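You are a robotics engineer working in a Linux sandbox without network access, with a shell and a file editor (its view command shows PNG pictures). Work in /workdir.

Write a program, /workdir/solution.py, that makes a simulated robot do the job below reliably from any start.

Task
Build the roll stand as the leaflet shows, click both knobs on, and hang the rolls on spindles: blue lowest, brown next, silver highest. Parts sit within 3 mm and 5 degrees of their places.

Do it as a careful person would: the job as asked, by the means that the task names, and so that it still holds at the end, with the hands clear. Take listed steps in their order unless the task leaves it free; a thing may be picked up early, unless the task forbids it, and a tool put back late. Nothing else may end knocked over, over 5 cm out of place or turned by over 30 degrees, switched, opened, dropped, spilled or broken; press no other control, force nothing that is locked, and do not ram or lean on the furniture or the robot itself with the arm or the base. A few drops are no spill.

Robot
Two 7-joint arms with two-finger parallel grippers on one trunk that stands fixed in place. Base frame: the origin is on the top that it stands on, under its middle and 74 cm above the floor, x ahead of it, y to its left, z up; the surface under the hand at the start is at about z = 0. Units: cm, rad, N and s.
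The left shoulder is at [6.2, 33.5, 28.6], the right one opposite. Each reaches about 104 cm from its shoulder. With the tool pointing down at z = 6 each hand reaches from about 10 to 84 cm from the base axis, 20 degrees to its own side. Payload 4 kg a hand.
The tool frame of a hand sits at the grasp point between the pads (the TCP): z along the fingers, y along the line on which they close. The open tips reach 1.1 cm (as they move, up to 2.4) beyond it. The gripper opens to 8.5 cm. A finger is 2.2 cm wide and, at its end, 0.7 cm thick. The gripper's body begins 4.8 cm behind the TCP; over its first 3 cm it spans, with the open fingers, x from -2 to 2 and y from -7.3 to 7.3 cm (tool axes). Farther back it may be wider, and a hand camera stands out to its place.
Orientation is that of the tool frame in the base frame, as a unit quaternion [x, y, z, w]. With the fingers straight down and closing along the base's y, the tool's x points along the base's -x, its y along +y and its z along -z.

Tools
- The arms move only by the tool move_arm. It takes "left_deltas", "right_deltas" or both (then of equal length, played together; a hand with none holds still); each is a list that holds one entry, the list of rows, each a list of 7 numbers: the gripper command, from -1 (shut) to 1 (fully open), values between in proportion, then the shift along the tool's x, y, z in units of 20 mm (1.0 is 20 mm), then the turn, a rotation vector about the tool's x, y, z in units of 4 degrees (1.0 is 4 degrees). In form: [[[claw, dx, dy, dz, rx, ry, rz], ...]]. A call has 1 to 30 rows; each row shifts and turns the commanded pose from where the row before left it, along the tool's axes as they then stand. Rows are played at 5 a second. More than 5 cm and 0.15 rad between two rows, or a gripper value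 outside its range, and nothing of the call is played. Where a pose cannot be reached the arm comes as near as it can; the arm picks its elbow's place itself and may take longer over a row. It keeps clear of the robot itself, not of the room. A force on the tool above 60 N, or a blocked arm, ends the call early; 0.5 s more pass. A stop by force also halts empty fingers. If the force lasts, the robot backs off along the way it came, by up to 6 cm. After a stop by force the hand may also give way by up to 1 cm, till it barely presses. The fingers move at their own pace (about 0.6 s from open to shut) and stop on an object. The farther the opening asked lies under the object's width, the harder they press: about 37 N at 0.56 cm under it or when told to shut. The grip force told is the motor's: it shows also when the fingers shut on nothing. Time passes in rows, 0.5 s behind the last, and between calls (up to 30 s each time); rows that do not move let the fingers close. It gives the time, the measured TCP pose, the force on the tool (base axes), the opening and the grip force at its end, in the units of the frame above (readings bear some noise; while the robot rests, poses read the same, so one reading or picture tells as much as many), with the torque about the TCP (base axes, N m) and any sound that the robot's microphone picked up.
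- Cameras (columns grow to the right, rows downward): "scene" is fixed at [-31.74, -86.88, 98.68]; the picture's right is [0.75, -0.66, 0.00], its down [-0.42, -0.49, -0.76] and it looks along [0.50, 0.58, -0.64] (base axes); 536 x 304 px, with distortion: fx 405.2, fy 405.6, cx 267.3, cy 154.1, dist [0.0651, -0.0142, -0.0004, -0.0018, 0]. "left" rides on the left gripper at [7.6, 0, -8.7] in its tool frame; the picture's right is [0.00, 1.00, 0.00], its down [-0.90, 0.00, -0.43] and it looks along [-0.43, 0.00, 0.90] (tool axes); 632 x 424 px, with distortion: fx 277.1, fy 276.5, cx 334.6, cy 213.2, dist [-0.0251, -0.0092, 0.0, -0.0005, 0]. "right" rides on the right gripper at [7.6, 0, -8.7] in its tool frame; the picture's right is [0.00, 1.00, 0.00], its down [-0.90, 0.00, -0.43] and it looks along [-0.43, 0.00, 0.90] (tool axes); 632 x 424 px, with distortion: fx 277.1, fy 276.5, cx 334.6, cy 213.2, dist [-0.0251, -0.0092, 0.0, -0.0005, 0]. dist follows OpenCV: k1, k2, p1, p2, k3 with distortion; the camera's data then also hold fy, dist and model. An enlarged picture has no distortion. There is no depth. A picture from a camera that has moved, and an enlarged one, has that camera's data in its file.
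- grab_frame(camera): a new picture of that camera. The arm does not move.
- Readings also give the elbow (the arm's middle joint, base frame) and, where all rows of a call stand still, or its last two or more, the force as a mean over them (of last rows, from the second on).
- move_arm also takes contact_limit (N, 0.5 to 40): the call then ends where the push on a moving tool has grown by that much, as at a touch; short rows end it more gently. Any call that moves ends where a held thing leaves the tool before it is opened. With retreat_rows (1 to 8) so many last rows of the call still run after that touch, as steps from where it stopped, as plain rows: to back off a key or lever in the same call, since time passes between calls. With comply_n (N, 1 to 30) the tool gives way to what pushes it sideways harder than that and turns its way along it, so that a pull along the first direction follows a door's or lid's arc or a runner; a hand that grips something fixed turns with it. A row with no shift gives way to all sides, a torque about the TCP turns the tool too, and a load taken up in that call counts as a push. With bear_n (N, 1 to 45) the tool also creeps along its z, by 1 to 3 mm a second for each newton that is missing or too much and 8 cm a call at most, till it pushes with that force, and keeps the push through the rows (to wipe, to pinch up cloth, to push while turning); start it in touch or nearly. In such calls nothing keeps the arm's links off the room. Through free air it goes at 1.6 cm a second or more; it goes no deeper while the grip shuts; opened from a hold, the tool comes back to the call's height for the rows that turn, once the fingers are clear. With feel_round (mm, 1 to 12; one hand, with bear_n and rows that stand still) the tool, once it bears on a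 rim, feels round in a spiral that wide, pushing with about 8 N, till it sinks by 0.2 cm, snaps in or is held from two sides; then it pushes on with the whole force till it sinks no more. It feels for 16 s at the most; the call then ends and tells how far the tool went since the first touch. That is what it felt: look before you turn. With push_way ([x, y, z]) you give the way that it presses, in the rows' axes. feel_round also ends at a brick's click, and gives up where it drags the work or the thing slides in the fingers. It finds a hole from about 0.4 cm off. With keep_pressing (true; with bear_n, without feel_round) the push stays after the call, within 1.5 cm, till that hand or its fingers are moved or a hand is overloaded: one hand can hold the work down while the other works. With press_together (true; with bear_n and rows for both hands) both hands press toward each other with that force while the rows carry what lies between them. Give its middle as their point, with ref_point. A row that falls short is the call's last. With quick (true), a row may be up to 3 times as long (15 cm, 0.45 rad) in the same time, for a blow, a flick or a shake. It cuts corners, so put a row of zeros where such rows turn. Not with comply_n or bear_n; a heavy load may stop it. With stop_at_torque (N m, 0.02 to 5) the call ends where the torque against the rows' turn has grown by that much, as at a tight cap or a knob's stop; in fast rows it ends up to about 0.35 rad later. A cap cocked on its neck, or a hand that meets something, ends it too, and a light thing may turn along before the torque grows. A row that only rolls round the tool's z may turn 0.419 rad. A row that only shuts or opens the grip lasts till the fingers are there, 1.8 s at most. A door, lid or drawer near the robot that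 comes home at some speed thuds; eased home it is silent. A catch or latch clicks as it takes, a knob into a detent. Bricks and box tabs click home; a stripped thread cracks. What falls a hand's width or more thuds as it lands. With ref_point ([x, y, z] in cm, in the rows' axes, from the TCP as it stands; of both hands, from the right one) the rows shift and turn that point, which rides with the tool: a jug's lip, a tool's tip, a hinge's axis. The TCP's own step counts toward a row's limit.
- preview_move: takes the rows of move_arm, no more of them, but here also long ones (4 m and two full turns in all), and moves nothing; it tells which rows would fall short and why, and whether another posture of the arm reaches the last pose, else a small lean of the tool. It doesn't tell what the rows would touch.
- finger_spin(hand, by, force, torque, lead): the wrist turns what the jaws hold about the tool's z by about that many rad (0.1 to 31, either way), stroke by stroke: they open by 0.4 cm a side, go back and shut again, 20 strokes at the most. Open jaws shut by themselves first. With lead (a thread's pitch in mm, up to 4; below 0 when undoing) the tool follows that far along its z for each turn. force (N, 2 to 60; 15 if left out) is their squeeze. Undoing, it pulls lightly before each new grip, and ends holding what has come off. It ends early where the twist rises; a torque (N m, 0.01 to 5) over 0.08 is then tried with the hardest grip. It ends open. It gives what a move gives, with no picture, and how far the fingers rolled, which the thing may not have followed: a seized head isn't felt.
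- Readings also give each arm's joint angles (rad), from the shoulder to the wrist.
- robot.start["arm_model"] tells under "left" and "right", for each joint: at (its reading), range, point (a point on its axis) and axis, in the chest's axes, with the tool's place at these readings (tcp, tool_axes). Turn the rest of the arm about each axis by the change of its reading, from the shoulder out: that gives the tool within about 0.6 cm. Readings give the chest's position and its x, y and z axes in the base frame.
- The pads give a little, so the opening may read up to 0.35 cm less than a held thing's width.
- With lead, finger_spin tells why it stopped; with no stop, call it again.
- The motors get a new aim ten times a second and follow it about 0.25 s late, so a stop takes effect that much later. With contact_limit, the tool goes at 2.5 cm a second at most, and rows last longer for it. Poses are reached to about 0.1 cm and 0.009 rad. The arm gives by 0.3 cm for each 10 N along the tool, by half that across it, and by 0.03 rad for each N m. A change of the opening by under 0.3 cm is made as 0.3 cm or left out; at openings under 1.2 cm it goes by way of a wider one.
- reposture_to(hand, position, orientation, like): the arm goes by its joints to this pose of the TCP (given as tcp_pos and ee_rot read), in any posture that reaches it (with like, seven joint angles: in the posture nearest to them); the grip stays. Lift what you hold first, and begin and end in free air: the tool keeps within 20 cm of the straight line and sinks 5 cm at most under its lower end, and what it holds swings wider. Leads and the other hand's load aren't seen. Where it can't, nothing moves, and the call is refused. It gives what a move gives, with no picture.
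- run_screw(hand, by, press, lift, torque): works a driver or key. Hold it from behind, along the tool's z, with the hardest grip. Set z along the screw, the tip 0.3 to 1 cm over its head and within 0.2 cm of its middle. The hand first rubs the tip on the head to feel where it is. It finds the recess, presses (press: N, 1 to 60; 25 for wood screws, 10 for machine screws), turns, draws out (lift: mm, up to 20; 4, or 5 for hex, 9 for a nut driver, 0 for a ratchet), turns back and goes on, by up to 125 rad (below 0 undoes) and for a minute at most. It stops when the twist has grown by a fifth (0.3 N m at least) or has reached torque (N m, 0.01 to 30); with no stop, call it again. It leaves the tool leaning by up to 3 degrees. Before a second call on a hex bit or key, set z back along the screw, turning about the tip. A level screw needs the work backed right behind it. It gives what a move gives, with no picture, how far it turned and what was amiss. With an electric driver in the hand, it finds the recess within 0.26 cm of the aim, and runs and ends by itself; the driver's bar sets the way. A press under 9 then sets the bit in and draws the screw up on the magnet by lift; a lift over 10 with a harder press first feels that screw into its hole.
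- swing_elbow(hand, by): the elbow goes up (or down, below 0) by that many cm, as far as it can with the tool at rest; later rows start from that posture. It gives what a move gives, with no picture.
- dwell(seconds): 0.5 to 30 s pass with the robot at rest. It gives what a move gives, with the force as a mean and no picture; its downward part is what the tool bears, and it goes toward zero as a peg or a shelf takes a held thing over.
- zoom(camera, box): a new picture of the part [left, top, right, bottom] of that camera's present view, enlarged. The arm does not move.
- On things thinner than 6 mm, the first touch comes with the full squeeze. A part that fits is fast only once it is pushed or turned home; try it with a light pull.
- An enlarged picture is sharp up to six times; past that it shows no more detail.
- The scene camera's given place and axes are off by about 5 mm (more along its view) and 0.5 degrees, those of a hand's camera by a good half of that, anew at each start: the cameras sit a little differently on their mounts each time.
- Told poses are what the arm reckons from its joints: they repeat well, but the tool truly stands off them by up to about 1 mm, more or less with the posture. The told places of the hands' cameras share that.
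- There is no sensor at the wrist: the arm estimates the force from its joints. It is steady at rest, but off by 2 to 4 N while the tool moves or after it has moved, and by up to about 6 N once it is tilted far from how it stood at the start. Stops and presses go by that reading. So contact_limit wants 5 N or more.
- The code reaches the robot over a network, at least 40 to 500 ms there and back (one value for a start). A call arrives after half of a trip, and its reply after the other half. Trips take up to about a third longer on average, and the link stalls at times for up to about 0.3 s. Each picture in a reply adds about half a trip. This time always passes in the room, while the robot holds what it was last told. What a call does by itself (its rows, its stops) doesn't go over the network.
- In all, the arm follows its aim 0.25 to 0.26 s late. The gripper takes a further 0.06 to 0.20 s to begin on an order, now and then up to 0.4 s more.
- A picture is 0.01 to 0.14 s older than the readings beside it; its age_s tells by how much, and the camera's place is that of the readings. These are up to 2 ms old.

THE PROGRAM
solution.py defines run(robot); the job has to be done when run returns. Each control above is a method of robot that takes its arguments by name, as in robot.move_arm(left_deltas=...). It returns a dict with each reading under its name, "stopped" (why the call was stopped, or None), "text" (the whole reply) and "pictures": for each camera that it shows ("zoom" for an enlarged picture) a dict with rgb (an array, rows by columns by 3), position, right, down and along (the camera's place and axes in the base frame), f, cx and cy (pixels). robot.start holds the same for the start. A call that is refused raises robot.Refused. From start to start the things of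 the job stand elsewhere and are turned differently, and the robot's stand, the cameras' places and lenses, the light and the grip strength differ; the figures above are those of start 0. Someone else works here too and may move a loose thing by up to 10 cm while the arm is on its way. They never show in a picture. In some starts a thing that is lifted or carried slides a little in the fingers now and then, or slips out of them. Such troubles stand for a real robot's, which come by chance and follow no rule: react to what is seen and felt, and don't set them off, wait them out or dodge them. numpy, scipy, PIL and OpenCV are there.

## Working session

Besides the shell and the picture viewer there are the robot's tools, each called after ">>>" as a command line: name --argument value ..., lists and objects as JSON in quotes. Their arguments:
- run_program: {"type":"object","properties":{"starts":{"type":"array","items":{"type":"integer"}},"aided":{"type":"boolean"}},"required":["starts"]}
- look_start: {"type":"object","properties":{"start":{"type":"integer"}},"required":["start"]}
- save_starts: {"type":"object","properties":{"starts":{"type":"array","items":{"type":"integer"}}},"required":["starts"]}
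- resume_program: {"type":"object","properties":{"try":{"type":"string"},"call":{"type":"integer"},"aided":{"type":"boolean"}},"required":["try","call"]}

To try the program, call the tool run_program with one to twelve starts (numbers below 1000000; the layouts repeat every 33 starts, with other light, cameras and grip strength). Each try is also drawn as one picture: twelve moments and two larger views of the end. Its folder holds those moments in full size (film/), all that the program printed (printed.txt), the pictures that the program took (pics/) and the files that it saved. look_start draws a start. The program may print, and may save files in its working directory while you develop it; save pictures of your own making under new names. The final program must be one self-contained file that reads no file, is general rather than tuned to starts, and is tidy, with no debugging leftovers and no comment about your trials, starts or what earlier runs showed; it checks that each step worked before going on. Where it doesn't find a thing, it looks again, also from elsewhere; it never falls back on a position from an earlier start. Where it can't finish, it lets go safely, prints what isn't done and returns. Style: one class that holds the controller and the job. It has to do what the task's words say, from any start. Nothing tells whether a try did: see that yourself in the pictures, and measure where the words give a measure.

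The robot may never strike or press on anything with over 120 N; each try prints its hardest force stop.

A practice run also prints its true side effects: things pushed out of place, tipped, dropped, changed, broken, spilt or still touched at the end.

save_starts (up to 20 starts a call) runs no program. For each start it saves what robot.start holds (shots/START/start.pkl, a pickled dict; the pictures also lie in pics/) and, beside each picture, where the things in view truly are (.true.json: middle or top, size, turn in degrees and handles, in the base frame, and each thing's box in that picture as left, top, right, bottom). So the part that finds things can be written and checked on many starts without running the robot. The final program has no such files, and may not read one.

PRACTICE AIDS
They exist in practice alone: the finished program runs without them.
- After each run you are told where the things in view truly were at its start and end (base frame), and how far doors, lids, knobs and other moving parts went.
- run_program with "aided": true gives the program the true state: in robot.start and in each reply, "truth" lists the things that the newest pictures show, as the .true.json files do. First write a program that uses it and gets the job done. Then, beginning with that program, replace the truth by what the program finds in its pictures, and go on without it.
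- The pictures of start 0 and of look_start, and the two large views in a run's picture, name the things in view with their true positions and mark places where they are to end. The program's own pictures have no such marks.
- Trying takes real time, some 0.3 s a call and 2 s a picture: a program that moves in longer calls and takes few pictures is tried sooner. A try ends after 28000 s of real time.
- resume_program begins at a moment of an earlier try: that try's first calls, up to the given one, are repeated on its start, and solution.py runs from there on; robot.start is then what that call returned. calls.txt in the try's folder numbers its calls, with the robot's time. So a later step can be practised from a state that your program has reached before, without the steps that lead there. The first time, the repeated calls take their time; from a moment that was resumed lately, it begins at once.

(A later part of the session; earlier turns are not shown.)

View /workdir/pics/m.png

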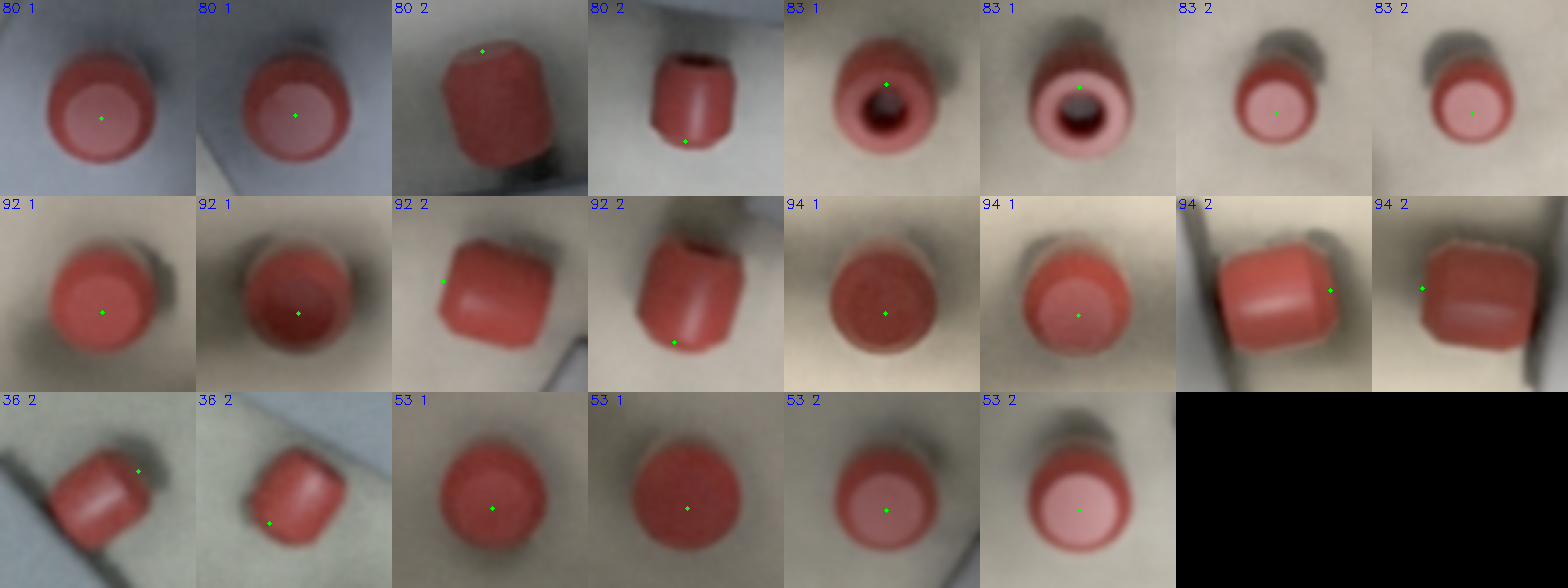

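```bash
cd /workdir; cat /tmp/blind_all.txt | tail -40; wc dev/p*.py; cat dev/p1_shapes.py
```

```text
14 TROUBLE no knob can be brought to its stud t=133 rep=2 cpu=50 | paL1.5 paL0.7 raL0.5 tiR0.6 knR1.1 | []
17 TROUBLE no knob can be brought to its stud t=126 rep=0 cpu=71 | paL1.6 paL1.2 raL0.5 tiL0.4 knL3.1 | []
26 TROUBLE no knob can be brought to its stud t=165 rep=0 cpu=56 | paL1.5 paR1.7 paL0.7 raL0.5 tiR0.8 knL3.0 | []
28 TROUBLE no knob can be brought to its stud t=126 rep=0 cpu=69 | paL1.7 paL1.3 raL0.5 tiL0.5 knL0.9 | []
3 OK t=445 rep=5 cpu=189 | paL2.0 paL1.5 raR0.6 tiR0.5 knR1.1 knR6.5 siR3.6 spL1.7 brL1.5 spR1.9 blL3.5 spR2.0 | ['54.0 0.3', '35.0 0.3', '20.0 2.5']
12 OK t=395 rep=4 cpu=176 | paL1.7 paL1.2 raR0.5 tiR0.4 knR0.9 knL1.0 siL4.9 spR1.7 brL1.6 spR1.7 blL3.0 spR1.9 | ['63.0 0.3', '35.0 0.3', '20.0 2.5']
30 TROUBLE no clear way for the left arm t=171 rep=0 cpu=65 | paL1.6 paL1.1 raR0.4 tiR0.7 knR0.8 knL3.4 siL6.5 | []
6 OK t=416 rep=4 cpu=98 | paL1.4 paR1.3 paL0.7 raL0.6 tiR0.8 knL0.9 knL0.8 siL4.6 spR1.9 brL1.7 spR1.6 blL5.9 spR1.7 | ['54.0 0.3', '35.0 0.3', '20.0 2.5']
multiprocessing.pool.RemoteTraceback: 
"""
Traceback (most recent call last):
  File "/workdir/dev/t_blind.py", line 80, in one
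    brief=' '.join(l.split()[0][:2]+l.split()[1][0].upper()+str(round(float(l.split()[2]),1)) for l in L if l.split()[0] in SHAPES)
  File "/workdir/dev/t_blind.py", line 80, in <genexpr>
    brief=' '.join(l.split()[0][:2]+l.split()[1][0].upper()+str(round(float(l.split()[2]),1)) for l in L if l.split()[0] in SHAPES)
                                                                      ~~~~~^^^^^^^^^^^^^^
ValueError: could not convert string to float: 'self.take("spindle",'
"""

The above exception was the direct cause of the following exception:

Traceback (most recent call last):
  File "/workdir/dev/t_blind.py", line 85, in <module>
    for s in p.imap(one,ns): print(s,flush=True)
             ~~~~~~^^^^^^^^
ValueError: could not convert string to float: 'self.take("spindle",'
   577   4187  29699 dev/p1_shapes.py
   391   2521  21894 dev/p2_arm.py
   231   1658  15159 dev/p3_vision.py
   119    879   7052 dev/p4_survey.py
   169   1044   9246 dev/p5_handle.py
   364   2251  20163 dev/p6_job.py
  1851  12540 103213 total
"""Builds the roll stand of the leaflet and hangs the three rolls on it.

Parts are found by fitting their outlines to the pictures of the hand cameras.  Grips and paths are
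chosen with a model of the arms and the bench, and each step is checked before the next begins.
Lengths are in cm, angles in degrees (joints in rad), and poses are 4 x 4 matrices.
"""
import heapq
import itertools
from functools import lru_cache, partial
from types import SimpleNamespace as Record

import cv2
import numpy as np
from scipy import fft
from scipy.spatial.transform import Rotation

HANDS = ("left", "right")
OTHER = {"left": "right", "right": "left"}
X, Y, Z = np.eye(3)
OPEN = 8.5


# ---------------------------------------------------------------- poses

def shift(x=0.0, y=0.0, z=0.0):
    pose = np.eye(4)
    pose[:3, 3] = x, y, z
    return pose


def turn(axis, degrees):
    pose = np.eye(4)
    pose[:3, :3] = cv2.Rodrigues(np.asarray(axis, float) * np.radians(degrees))[0]
    return pose


def frame(x, y, origin=(0, 0, 0)):
    """The pose with this x axis, and its y axis as near to y as can be."""
    pose = shift(*origin)
    z = unit(np.cross(x, y))
    pose[:3, :3] = np.column_stack([unit(x), np.cross(z, unit(x)), z])
    return pose


def motion(step):
    """The pose for six numbers: a shift and a rotation vector in degrees."""
    return shift(*step[:3]) @ turn(step[3:], 1.0)


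def gap(a, b):
    """The six numbers that lead from pose a to pose b, in a's axes."""
    between = inverse(a) @ b
    return np.r_[between[:3, 3], Rotation.from_matrix(between[:3, :3]).as_rotvec(degrees=True)]


def inverse(pose):
    back = np.eye(4)
    back[:3, :3] = pose[:3, :3].T
    back[:3, 3] = -pose[:3, :3].T @ pose[:3, 3]
    return back


def moved(pose, points):
    return points @ pose[:3, :3].T + pose[:3, 3]


def norm(vectors):
    return np.sqrt(np.sum(np.square(vectors), axis=-1))


def unit(vectors):
    return np.asarray(vectors, float) / np.maximum(norm(vectors), 1e-9)[..., None]


def heading(vector):
    return np.degrees(np.arctan2(vector[1], vector[0]))


def angle(a, b):
    return np.degrees(np.arccos(np.clip(unit(a) @ unit(b), -1, 1)))


def carried(pose, balls):
    """Balls are rows of x, y, z and radius."""
    return np.c_[moved(pose, balls[:, :3]), balls[:, 3]]


def apart(balls, others):
    """The least distance between two sets of balls."""
    squares = np.sum(balls[:, :3] ** 2, 1)[:, None] + np.sum(others[:, :3] ** 2, 1) - 2 * balls[:, :3] @ others[:, :3].T
    return np.min(np.sqrt(np.maximum(squares, 0)) - balls[:, 3:] - others[:, 3], initial=np.inf)


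def spaced(a, b, step):
    """Evenly spaced points between a and b, the ends left out."""
    count = max(1, int(round(norm(np.subtract(b, a)) / step)))
    return np.add(a, np.outer((np.arange(count) + 0.5) / count, np.subtract(b, a)))


def levelled(pose):
    """The pose flat on the bench that has this one's place and heading."""
    return shift(*pose[:2, 3]) @ turn(Z, heading(pose[:3, 0]))


def level_ways(a, b):
    """The two ways round from pose a to pose b along which the x axis stays level, the shorter first."""
    yaws = [heading(pose[:3, 0]) for pose in (a, b)]
    spins = [np.degrees(np.arctan2(pose[2, 1], pose[2, 2])) for pose in (a, b)]
    short = (yaws[1] - yaws[0] + 180) % 360 - 180
    for turned in (short, short - np.copysign(360, short)):
        ends = np.r_[a[:3, 3], yaws[0], spins[0]], np.r_[b[:3, 3], yaws[0] + turned, spins[1]]
        yield [shift(*at[:3]) @ turn(Z, at[3]) @ turn(X, at[4]) for at in np.linspace(*ends, int(abs(turned) / 21) + 3)]


def line(stops, step=4.0, degrees=8.0):
    """Poses along the straight lines through the stops, the first stop left out."""
    poses = []
    for a, b in zip(stops, stops[1:]):
        way = gap(a, b)
        count = max(1, int(np.ceil(norm(way[:3]) / step)), int(np.ceil(norm(way[3:]) / degrees)))
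        poses += [a @ motion(way * (k + 1) / count) for k in range(count)]
    return poses


# ---------------------------------------------------------------- shapes

GRID, CELL = 0.05, 0.5


def solid(rings, span=None, place=np.eye(4)):
    """An outline with its holes, drawn out along z over the span, or without a span spun about x."""
    rings = [np.array(ring, float) for ring in rings]
    if span is None:
        rings = [np.vstack([rings[0], rings[0][::-1] * [1, -1]])]
    low, high = rings[0].min(0), rings[0].max(0)
    corner = low - 1.0
    inside = np.zeros(np.ceil((high + 1.0 - corner) / GRID).astype(int)[::-1], np.uint8)
    cv2.fillPoly(inside, [np.round((ring - corner) / GRID * 16).astype(np.int32) for ring in rings], 1, shift=4)
    field = GRID * (cv2.distanceTransform(1 - inside, cv2.DIST_L2, 5) - cv2.distanceTransform(inside, cv2.DIST_L2, 5))
    depth = span or (low[1], high[1])
    return Record(rings=rings, span=span, place=place, back=inverse(place), corner=corner, field=field + GRID * inside,
                  low=np.r_[low, depth[0]], high=np.r_[high, depth[1]])


def depth_in(piece, points):
    """Signed distance to a solid, of points in its own axes."""
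    flat = points[..., :2] if piece.span else np.stack([points[..., 0], norm(points[..., 1:])], -1)
    cell = (flat - piece.corner) / GRID
    held = np.clip(cell, 0, np.array(piece.field.shape[::-1]) - 1)
    index = np.rint(held).astype(int)
    across = piece.field[index[..., 1], index[..., 0]]
    beyond = GRID * norm(cell - held)
    across = np.where(beyond > 0, np.maximum(np.hypot(across, beyond), 0.9 + beyond), across)
    if not piece.span:
        return across
    along = np.maximum(piece.span[0] - points[..., 2], points[..., 2] - piece.span[1])
    return np.where((across > 0) & (along > 0), np.hypot(across, along), np.maximum(across, along))


def distance(shape, points):
    return np.min([depth_in(piece, moved(piece.back, points)) for piece in shape.solids], axis=0)


def edge_points(piece, step):
    """Rows of point, direction and the normals of both faces, along the sharp edges of a solid."""
    rows = []
    if not piece.span:
        profile = piece.rings[0][:len(piece.rings[0]) // 2]
        if np.all(profile[0] == profile[-1]):
            profile = np.vstack([profile, profile[1]])
        for before, at, after in zip(profile, profile[1:], profile[2:]):
            normals = unit(np.array([at - before, after - at]))[:, ::-1] * [-1, 1]
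            for a in np.linspace(0, 2 * np.pi, max(16, int(2 * np.pi * at[1] / step)), endpoint=False):
                out = np.array([0, np.cos(a), np.sin(a)])
                rows.append([at[0] * X + at[1] * out, np.cross(X, out)] + [n[0] * X + n[1] * out for n in normals])
    for k, ring in enumerate(piece.rings if piece.span else []):
        ring = np.c_[ring, np.zeros(len(ring))]
        ways = unit(np.roll(ring, -1, 0) - ring)
        outward = np.sign(np.cross(ring, np.roll(ring, -1, 0))[:, 2].sum()) * (-1 if k else 1)
        normals = outward * np.cross(ways, Z)
        for i, (a, b) in enumerate(zip(ring, np.roll(ring, -1, 0))):
            for height, face in zip(piece.span, (-Z, Z)):
                rows += [[p + height * Z, ways[i], normals[i], face] for p in spaced(a, b, step)]
            if angle(ways[i - 1], ways[i]) > 24:
                rows += [[p, Z, normals[i - 1], normals[i]]
                         for p in spaced(a + piece.span[0] * Z, a + piece.span[1] * Z, step)]
    rows = np.array(rows) @ piece.place[:3, :3].T
    rows[:, 0] += piece.place[:3, 3]
    return rows


def limb_points(piece, eye, step):
    """Rows like those of edge_points, along the outline that a spun solid shows to the eye."""
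    eye, profile = moved(piece.back, eye), piece.rings[0][:len(piece.rings[0]) // 2]
    rows = [np.zeros((0, 4, 3))]
    for a, b in zip(profile, profile[1:]):
        ahead, up = unit(b - a)
        if ahead > 0.5 and a[1] > 0:
            x, radius = spaced(a, b, step).T
            reach = np.clip((radius + up * (eye[0] - x) / ahead) / max(norm(eye[1:]), 1e-6), -1, 1)
            for side in (-1, 1):
                round_by = np.arctan2(eye[2], eye[1]) + side * np.arccos(reach)
                out = np.c_[0 * x, np.cos(round_by), np.sin(round_by)]
                points, normals = np.outer(x, X) + radius[:, None] * out, ahead * out - up * X
                lean = 0.3 * unit(eye - points)
                rows.append(np.stack([points, ahead * X + up * out, normals + lean, normals - lean], 1)[abs(reach) < 1])
    rows = np.vstack(rows) @ piece.place[:3, :3].T
    rows[:, 0] += piece.place[:3, 3]
    return rows


def skin_points(piece, step):
    """Rows of point and normal, spread over the faces of a solid."""
    rows = []
    if piece.span:
        cells = np.array(list(itertools.product(*[spaced([a], [b], step)[:, 0] for a, b in zip(piece.low, piece.high)][:2], [0.0])))
        cells = cells[depth_in(piece, cells + np.mean(piece.span) * Z) < -0.2]
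        rows += [[p + height * Z, face] for height, face in zip(piece.span, (-Z, Z)) for p in cells]
        ring = np.c_[piece.rings[0], np.full(len(piece.rings[0]), np.mean(piece.span))]
        outward = np.sign(np.cross(ring, np.roll(ring, -1, 0))[:, 2].sum())
        for a, b in zip(ring, np.roll(ring, -1, 0)):
            rows += [[p, outward * np.cross(unit(b - a), Z)] for p in spaced(a, b, step)]
    else:
        profile = piece.rings[0][:len(piece.rings[0]) // 2]
        for a, b in zip(profile, profile[1:]):
            n = unit(b - a)[::-1] * [-1, 1]
            for p, t in itertools.product(spaced(a, b, step), np.linspace(0, 2 * np.pi, 12, endpoint=False)):
                out = np.array([0, np.cos(t), np.sin(t)])
                rows.append([p[0] * X + p[1] * out, n[0] * X + n[1] * out])
    rows = np.array(rows) @ piece.place[:3, :3].T
    rows[:, 0] += piece.place[:3, 3]
    return rows


def shape(solids, colour=None, step=0.4, width=None):
    """A rigid thing; width is what the fingers span when they hold it."""
    edges = np.vstack([edge_points(piece, step) for piece in solids])
    skin = np.vstack([skin_points(piece, 2 * step) for piece in solids])
    points = np.vstack([edges[::2, 0], skin[:, 0]])
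    middle = (points.min(0) + points.max(0)) / 2
    return Record(solids=solids, colour=colour, width=width, edges=edges, skin=skin, points=points, step=step,
                  middle=middle, radius=norm(points - middle).max())


def oblong(x, y, radius=0.0, at=(0, 0)):
    """Outline with half sizes x and y, and rounded corners."""
    ring = []
    for k, signs in enumerate([(1, 1), (-1, 1), (-1, -1), (1, -1)]):
        for a in np.radians(90 * k + (np.linspace(0, 90, 5) if radius else np.zeros(1))):
            ring.append(np.multiply(signs, [x - radius, y - radius]) + radius * np.array([np.cos(a), np.sin(a)]) + at)
    return ring


def circle(radius, at):
    return [np.add(at, [radius * np.cos(a), radius * np.sin(a)]) for a in np.radians(np.arange(0, 360, 20))]


def mirrored(half):
    return [(-x, y) for x, y in half[::-1]] + list(half)


def notch(x, floor, half, rise, flare):
    """A panel's notch, from its higher side to its lower one."""
    top, (wider, lower) = floor + rise, flare
    side = [(half + wider, top), (half, top - lower), (half, floor)]
    return [(x + a, y) for a, y in side] + [(x - a, y) for a, y in side[::-1]]


def roll_shape(radius, width, colour):
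    profile = [(-ROLL_END, CORE), (-ROLL_END, radius), (ROLL_END, radius), (ROLL_END, CORE), (-ROLL_END, CORE)]
    return shape([solid([profile])], colour, width=width)


def tray_shape(cradles, height, reach):
    posts = [solid([oblong(reach, 0.5, at=(x, y))], (1, height)) for x in cradles for y in (-7.7, 7.7)]
    return shape([solid([oblong(15, 15)], (0, 1))] + posts, "grey", step=1.0)


# The stand's axes: x along the spindles, y from the low front to the high back, z up from the bench.
SLOT_X, BASE_TOP = 11.3, 2.0
RAIL_Y, RAIL_FLOOR, RAIL_NOTCH = -9.2, 2.3, 1.2
STUD_Y, POST_TOP, STUD_TOP = 9.3, 12.6, 14.7
SEATS = {"silver": (5.5, 7.8), "brown": (0.0, 5.8), "blue": (-5.5, 3.8)}
CORE, SPINDLE_RADIUS, NECK_RADIUS, SPINDLE_END, ROLL_END = 1.3, 0.8, 0.4, 14.5, 9.97
SAG = CORE - SPINDLE_RADIUS
KNOB_HEIGHT = KNOB_WIDTH = 2.1

PANEL_OUTLINE = ([(-10.5, 0), (-6, 0), (-6, -0.8), (-5.8, -1), (5.8, -1), (6, -0.8), (6, 0), (10.5, 0),
                  (10.5, POST_TOP), (8.3, POST_TOP), (8.3, 9.8)]
                 + notch(*SEATS["silver"], 0.55, 2.0, (0.35, 0.7)) + [(3.7, 9.8), (1.8, 7.8)]
< truncated lines 330-358 >
...)
STILL, IN_HAND = (0.5, 0.5, 0.03, 0.1, 0.1, 1.5), (0.4, 0.1, 0.3, 0.3, 2.0, 0.3)
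RELEASE, GENTLE, RACK_PITCH = 0.6, 7.5, 4.7
SURE = {"base": 0.25, "left tray": 0.1, "right tray": 0.1, "panel": 0.3, "rail": 0.38, "tie": 0.4, "spindle": 0.28,
        "silver": 0.25, "brown": 0.4, "blue": 0.4, "knob": 0.25}
RESTS = {"base": [(np.eye(4), FLAT)], "left tray": [(np.eye(4), FLAT)], "right tray": [(np.eye(4), FLAT)],
         "panel": [(shift(z=2) @ UPRIGHT, (1.2, 1.2, 0.1, 1.0, 0.3, 3.0))], "rail": [(shift(z=2.5) @ UPRIGHT, RACKED)],
         "tie": [(shift(z=2.3), RACKED)], "spindle": [(shift(z=2.6), RACKED)],
         "silver": [(shift(z=2.4), LOOSE)], "brown": [(shift(z=3.4), LOOSE)], "blue": [(shift(z=3.3), LOOSE)],
         "knob": [(shift(z=1.5) @ ON_END, (0.5, 0.5, 0.5, 1, 1, 0.1))]}
FALLEN = {kind: [(shift(z=height + 0.8) @ turn(X, flip), (0.8, 0.8, 0.8, 4.0, 4.0, 2.5)) for flip in (0, 180)[:1 + (kind == "panel")]]
          for kind, height in dict(panel=0.6, rail=0.5, tie=0.5, spindle=0.8, silver=1.75, brown=2.15, blue=2.05, knob=1.0).items()}
STANCES = [ON_END, ON_END @ turn(Z, 180)] + [turn(Z, yaw) for yaw in range(0, 360, 30)]

# Where the parts belong, in the stand's axes, and the offsets from there by which they come in.
PLACES = {"panel": [shift(x, 0, BASE_TOP) @ frame(Y, Z) for x in (-SLOT_X, SLOT_X)],
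          "rail": [shift(0, RAIL_Y, BASE_TOP + RAIL_FLOOR - RAIL_NOTCH + 1.5) @ UPRIGHT],
          "tie": [shift(0, STUD_Y, BASE_TOP + POST_TOP + 0.5)],
          "knob": [shift(x, STUD_Y, BASE_TOP + POST_TOP + 1 + KNOB_HEIGHT / 2) @ ON_END for x in (-SLOT_X, SLOT_X)],
          **{roll: [shift(0, y, BASE_TOP + floor + NECK_RADIUS - SAG)] for roll, (y, floor) in SEATS.items()}}
ENTRIES = {"panel": [(0, 0, 4.0), (0, 0, 1.6)], "rail": [(0, 0, 6.0), (0, 0, 3.0)], "tie": [(0, 0, 5.0), (0, 0, 2.6)],
           "knob": [(0, 0, 4.5), (0, 0, 1.8)], **dict.fromkeys(SEATS, [(0, -2, 16.0), (0, -1, 6.0), (0, 0, 3.3)])}

# A spindle's way into a roll, as offsets from there: first alongside it, where both cameras see both, then through.
ASIDE, ALONGSIDE, BEFORE, BEGUN = (-26.0, 6.2, 0), (-4.5, 6.2, 0), (-26.0, 0, 0), (-23.0, 0, 0)

# How far a load may have slid in the fingers: along the tool's x and z, and about its y.
SLIDES = [shift(x, 0, z) @ turn(Y, pitch) for x, z in ((0, 0), (0, 0.9), (-1, 0.3), (1, 0.3)) for pitch in (0, 8, -8, 16, -16, 26, -26)]

# Where a stud may be, from where it was seen.
NEARBY = np.array(list(itertools.product(np.linspace(-0.6, 0.6, 41), repeat=2)))


def viewpoint(target, reach, yaw, lean=0.0):
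    """The tool pose whose camera looks at the target from so far, leaning so much from straight down."""
    camera = shift(*target) @ turn(Z, yaw) @ turn(Y, -lean) @ DOWN @ shift(z=-reach)
    return camera @ turn(Y, CAMERA_PITCH) @ shift(*-CAMERA)


def tip_depth(opening):
    """How far the finger tips reach beyond the TCP at this opening."""
    return np.sqrt(5.72 ** 2 - (3.71 - (OPEN - opening) / 2) ** 2) - 3.25


@lru_cache(maxsize=None)
def finger_pieces(opening):
    """Convex pieces of one finger: half width along x, and outline in the tool's y and z."""
    pad, tip = opening / 2, tip_depth(opening)
    knuckle = [np.interp(opening, (0, 3, 5.5, OPEN), v) for v in ((5.7, 6.1, 6.3, 6.35), (-6.7, -7.3, -8.05, -9.0))]
    return [(1.1, [(pad, tip), (pad + 0.7, tip), (pad + 0.7, tip - 3.8), (pad, tip - 3.8)]),
            (0.7, [(pad + 0.7, tip - 0.7), (pad + 1.3, tip - 0.7), (pad + 2.8, tip - 4.2), (pad + 0.7, tip - 3.8)]),
            (1.4, [(pad + 1.3, tip - 3.8), (pad + 3.1, tip - 4.6), (knuckle[0] + 0.65, knuckle[1]),
                   (knuckle[0], knuckle[1] - 0.6), (pad + 1.3, tip - 5.4)]),
            (1.9, [(pad + 0.1, tip - 3.9), (pad + 1.3, tip - 3.9), (2.2, -8.0), (0.7, -8.0)])]


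@lru_cache(maxsize=None)
def hand_balls(opening):
    """The hand as rows of x, y, z and radius in the tool's axes, with the room that each needs."""
    balls = []
    for k, (half, outline) in enumerate(finger_pieces(opening)):
        for a, b in zip(outline, outline[1:] + outline[:1]):
            for y, z in [a] + list(spaced(a, b, 0.6 if k < 2 else 1.0)):
                balls += [(x, side * y, z, 0.1 if k < 2 else 0.3) for x in (-half, 0, half) for side in (-1, 1)]
    balls += [(x, y, -5.8, 1.5) for x in (-1, 1) for y in (-2, 0, 2)]
    balls += [(0, y, -8.3, 3.0) for y in (-2, 2)]
    balls += [(0, 0, z, 4.6) for z in (-11.5, -14.5)] + [(0, 0, z, 5.0) for z in (-18, -22, -26)]
    balls += [(x, y, z, 1.7) for x, z in ((8.0, -9.4), (8.6, -11.0), (5.5, -11.8)) for y in (-1.1, 1.1)]
    balls += [(-4.0, y, z, 1.9) for y in (-1.2, 1.2) for z in (-9.5, -11.8)]
    balls += [(5.0, y, -16.5, 3.4) for y in (-2.2, 2.2)]
    return np.array(balls)


# ---------------------------------------------------------------- holds

def pinches(kind, tips, way, across, pitches, clearance, cost=0.0):
    """Holds with the finger tips at a point of the part: cost, tool pose in the part's axes, and opening."""
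    part, found = SHAPES[kind], []
    balls = hand_balls(part.width)
    balls = balls[balls[:, 3] > 0.2]
    for pitch in pitches:
        hold = (frame(np.cross(across, way), across, tips) @ shift(z=-0.9) @ turn(Y, pitch)
                @ shift(z=0.9 - tip_depth(part.width)))
        if np.min(distance(part, moved(hold, balls[:, :3])) - balls[:, 3]) > 0.1:
            found.append((cost + abs(pitch - pitches[0]) / 15, hold, part.width + clearance))
    return found


@lru_cache(maxsize=None)
def holds(kind):
    """The ways to hold a kind of part, the best first; the camera is mostly on the side of the nearer end."""
    some, many = (0, 15, -15), (0, 15, -15, 30, -30, 45, -45)
    if kind == "panel":
        found = [hold for side, cost in ((-1, 0.0), (1, 0.3)) for depth, more in ((5.8, 0.0), (6.5, 0.5))
                 for hold in pinches(kind, (2.4, depth, 0), -Y, side * Z, many[:5], 1.8, cost + more)]
    elif kind == "rail":
        found = pinches(kind, (4.5, -0.1, 0), -Y, Z, many, 2.0) + pinches(kind, (4.5, 0.3, 0), -Y, Z, many, 2.0, 0.5)
    elif kind == "tie":
        found = pinches(kind, (4.5, 0, -0.8), -Z, -Y, many, 1.6) + pinches(kind, (4.5, 0, -0.25), -Z, -Y, many, 1.6, 0.8)
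    elif kind == "knob":
        found = [hold for tips, cost in ((-0.6, 0.0), (-0.25, 0.7))
                 for hold in pinches(kind, (tips, 0, 0), -X, Y, many, 2.0, cost)]
        found += [(4.0, frame(np.cross(Y, (a, 0, b)), Y) @ shift(z=-tip_depth(KNOB_WIDTH)), KNOB_WIDTH + 2.0) for a in (-1, 1) for b in (-1, 1)]
    elif kind == "spindle":
        found = [hold for x, tips, pitch, cost in ((-13.75, -0.9, 25, 0.0), (-13.65, -0.9, 15, 0.6), (-13.45, -0.9, 0, 1.6), (-13.45, -0.5, 0, 2.3))
                 for hold in pinches(kind, (x, 0, tips), -Z, -Y, [pitch], 1.8, cost)]
    else:
        found = [hold for tips, cost in ((-0.9, 0.0), (-0.5, 0.6)) for hold in pinches(kind, (0.9, 0, tips), -Z, -Y, some, 1.6, cost)]
    return sorted(found, key=lambda hold: hold[0])


def twins(kind, pose):
    """All poses in which the part looks as it does in this one."""
    if kind == "panel":
        return [pose]
    if kind in ("rail", "tie"):
        flips = [np.eye(4), turn(Y, 180)] + [turn(X, 180), turn(Z, 180)] * (kind == "tie")
        return [pose @ flip for flip in flips]
    if abs(pose[2, 0]) < 0.8:
        pose = frame(pose[:3, 0], np.cross(Z, pose[:3, 0]), pose[:3, 3])
    if kind == "knob":
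        return [pose @ turn(X, spin) for spin in range(0, 360, 30)]
    spins = [0] + [side * spin for spin in (8, 14, 20, 27, 35, 45, 54, 62, 70) for side in (1, -1)]
    return [pose @ turn(Z, flip) @ turn(X, spin) for flip in (0, 180) for spin in spins]


# ---------------------------------------------------------------- pictures

# Mean and spread of log(red / green), log(blue / green) and log(green), against the bench's colour.
COLOURS = {"wood": ((0.12, -0.39, -0.35), (0.07, 0.12, 0.55)), "dark": ((0.21, -0.02, -0.95), (0.08, 0.10, 0.50)),
           "red": ((0.85, 0.10, -1.20), (0.30, 0.20, 0.70)), "white": ((-0.03, 0.08, 0.20), (0.06, 0.07, 0.33)),
           "blue": ((-0.55, 0.50, -0.50), (0.20, 0.18, 0.60)), "brown": ((0.28, -0.41, -0.65), (0.07, 0.13, 0.50)),
           "silver": ((-0.01, 0.04, -0.30), (0.09, 0.14, 0.90)), "grey": ((-0.06, 0.14, -0.45), (0.06, 0.07, 0.35))}


def likeness(tints, colour):
    """From 0 to 1, how much these tints look like the colour."""
    mean, spread = COLOURS[colour]
    return 1 / (1 + (np.sum(np.square((tints - np.float32(mean)) / np.float32(spread)), -1) / 4) ** 2)


def project(view, points):
    """Pixels and depths of points in a view."""
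    seen = moved(inverse(view.pose), points)
    depth = seen[..., 2]
    flat = seen[..., :2] / np.maximum(depth, 0.3)[..., None]
    k1, k2, p1, p2, k3 = view.dist
    square = np.minimum(np.sum(flat ** 2, -1, keepdims=True), 2.4)
    flat = flat * (1 + square * (k1 + square * (k2 + square * k3)) + 2 * (np.clip(flat, -2, 2) @ [p2, p1])[..., None]) + square * [p2, p1]
    return flat * view.focal + view.centre, depth


def sample(image, pixels):
    if not len(pixels):
        return np.zeros(pixels.shape[:-1] + image.shape[2:])
    maps = np.float32(pixels).reshape(len(pixels), -1, 2)
    found = cv2.remap(image, maps, None, cv2.INTER_LINEAR, borderMode=cv2.BORDER_REPLICATE)
    return found.reshape(pixels.shape[:-1] + image.shape[2:])


def in_sight(view, pixels, depths):
    """Which points lie in the picture and not behind the robot."""
    inside = np.all((pixels > 5) & (pixels < np.array(view.image.shape[1::-1]) - 6), -1) & (depths > 3)
    return inside & (depths < sample(view.screen, pixels / 4))


def hidden(points, eye, part, margin):
    """Which points this part hides from the eye."""
    back = inverse(part.pose)
    points, shape = moved(back, points), part.shape
    rays = unit(moved(back, eye) - points)
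    nearest = np.sum((shape.middle - points) * rays, 1)
    half = np.sqrt(np.maximum((shape.radius + 0.5) ** 2 - norm(shape.middle - points) ** 2 + nearest ** 2, 0))
    gone, end = np.maximum(nearest - half, 0.2), np.minimum(nearest + half, norm(moved(back, eye) - points))
    found, going = np.zeros(len(points), bool), np.flatnonzero(end > gone)
    while len(going):
        clear = distance(shape, points[going] + gone[going, None] * rays[going])
        found[going] = clear < margin
        gone[going] += np.maximum(clear - margin, 0.3)
        going = going[~found[going] & (gone[going] < end[going])]
    return found


def outline(part, view, others):
    """The part's edges in sight: points, pixels, outward directions, pixels per cm of shift, and which are its rim."""
    eye = view.pose[:3, 3]
    own_eye = moved(inverse(part.pose), eye)
    rows = np.vstack([part.shape.edges] + [limb_points(piece, own_eye, part.shape.step)
                                           for piece in part.shape.solids if not piece.span])
    rays = unit(own_eye - rows[:, 0])
    facing = np.sum(rows[:, 2:] * rays[:, None], -1)
    keep = (facing.max(1) > 0.1) & (norm(np.cross(rays, rows[:, 1])) > 0.3)
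    rows, rim = rows[keep] @ part.pose[:3, :3].T, facing[keep].min(1) < 0.03
    points = rows[:, 0] + part.pose[:3, 3]
    keep = in_sight(view, *project(view, points)) if len(points) else np.zeros(0, bool)
    for other in [part] + [thing for thing in others if thing is not part]:
        keep[keep] = ~hidden(points[keep], eye, other, -0.06 if other is part else 0.03)
    rows, rim, points = rows[keep], rim[keep], points[keep]
    pixels = project(view, points)[0]
    slopes = (project(view, points[:, None] + 0.01 * np.eye(3))[0] - pixels[:, None]) / 0.01
    across = unit(np.einsum("nij,ni->nj", slopes, rows[:, 1]))[:, ::-1] * [1, -1]
    across *= np.where(np.einsum("nij,ni,nj->n", slopes, rows[:, 2] + rows[:, 3], across) < 0, -1, 1)[:, None]
    return Record(points=points, pixels=pixels, across=across, rim=rim, gain=np.einsum("nij,nj->ni", slopes, across))


def steps_across(view, edges, colour, reach):
    """The likeliest colour steps across each edge, within reach pixels: their offsets and weights."""
    offsets = np.arange(-reach - 3, reach + 3.1, 0.5)
    lines = edges.pixels[:, None] + offsets[:, None] * edges.across[:, None]
    along = edges.across[:, None, ::-1] * [1.2, -1.2]
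    before, on, after = [sample(view.image, lines + k * along) for k in (-1, 0, 1)]
    strip = (before + on + after) / 3
    level = (strip[:, :-8] + strip[:, 8:]) / 2

    def size(change):
        plain = np.sum(change * unit(level), -1)
        return np.sqrt(np.maximum(5 * np.sum(change ** 2, -1) - 4 * plain ** 2, 0))

    rise = size(strip[:, 6:-2] - strip[:, 2:-6])
    slant = size((after - before)[:, 4:-4]) / 1.2
    low, top, high = rise[:, :-2], rise[:, 1:-1], rise[:, 2:]
    places = offsets[5:-5] + 0.25 * (high - low) / np.maximum(2 * top - low - high, 1e-6) * ((top >= low) & (top > high))
    weights = ((top >= low) & (top > high)) * top ** 2 / (top ** 2 + (0.06 * norm(level[:, 1:-1]) + 4) ** 2 + 2 * slant[:, 1:-1] ** 2)
    like = likeness(sample(view.tints, lines), colour)
    inner, outer = like[:, 1:-9], like[:, 9:-1]
    weights *= np.where(edges.rim[:, None], (0.2 + 0.8 * inner) * (1 - 0.4 * outer), 0.2 + 0.6 * np.maximum(inner, outer))
    best = np.argsort(-weights, 1)[:, :3 + int(reach / 6)]
    return np.take_along_axis(places, best, 1), np.take_along_axis(weights, best, 1)


def edge_field(image, strong):
    """Cosine and sine of twice the direction across each edge, faded out where the step is less than strong."""
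    down, right = np.gradient(image, axis=(0, 1))
    return np.array([np.sum(right ** 2 - down ** 2, -1), 2 * np.sum(right * down, -1)]) / (np.sum(right ** 2 + down ** 2, -1) + strong ** 2)


def leverage(edges, pose):
    """How each edge moves in the picture with the six numbers of a motion about this pose."""
    return np.c_[edges.gain @ pose[:3, :3], np.radians(np.cross(edges.points - pose[:3, 3], edges.gain)) @ pose[:3, :3]]


def align(slopes, places, weights, scales, firsts, expected, spread, blurs):
    """From each first guess, the motion that lays the edges on colour steps; gives the best one."""
    tries, noise = firsts, np.hypot(0.5, 0.025 * scales)
    for blur in blurs:
        width = np.hypot(noise + 0.3, blur * scales)
        off = places - (tries @ slopes.T)[..., None]
        votes = weights * np.exp(-0.5 * (off / width[:, None]) ** 2)
        total = votes.sum(-1) + 0.2
        trust = 0.25 / (total * (noise ** 2 + 0.1 * (blur * scales) ** 2))
        normal = (slopes.T * (trust * votes.sum(-1))[:, None]) @ slopes + np.diag(1 / spread ** 2)
        pull = (trust * np.sum(votes * off, -1)) @ slopes + (expected - tries) / spread ** 2
        tries = tries + np.linalg.solve(normal, pull[..., None])[..., 0]
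    merit = 0.25 * np.log(total).sum(1) - 0.5 * np.sum(((tries - expected) / spread) ** 2, 1)
    return tries[np.argmax(merit)]


class Trouble(Exception):
    """A step did not work out."""
```

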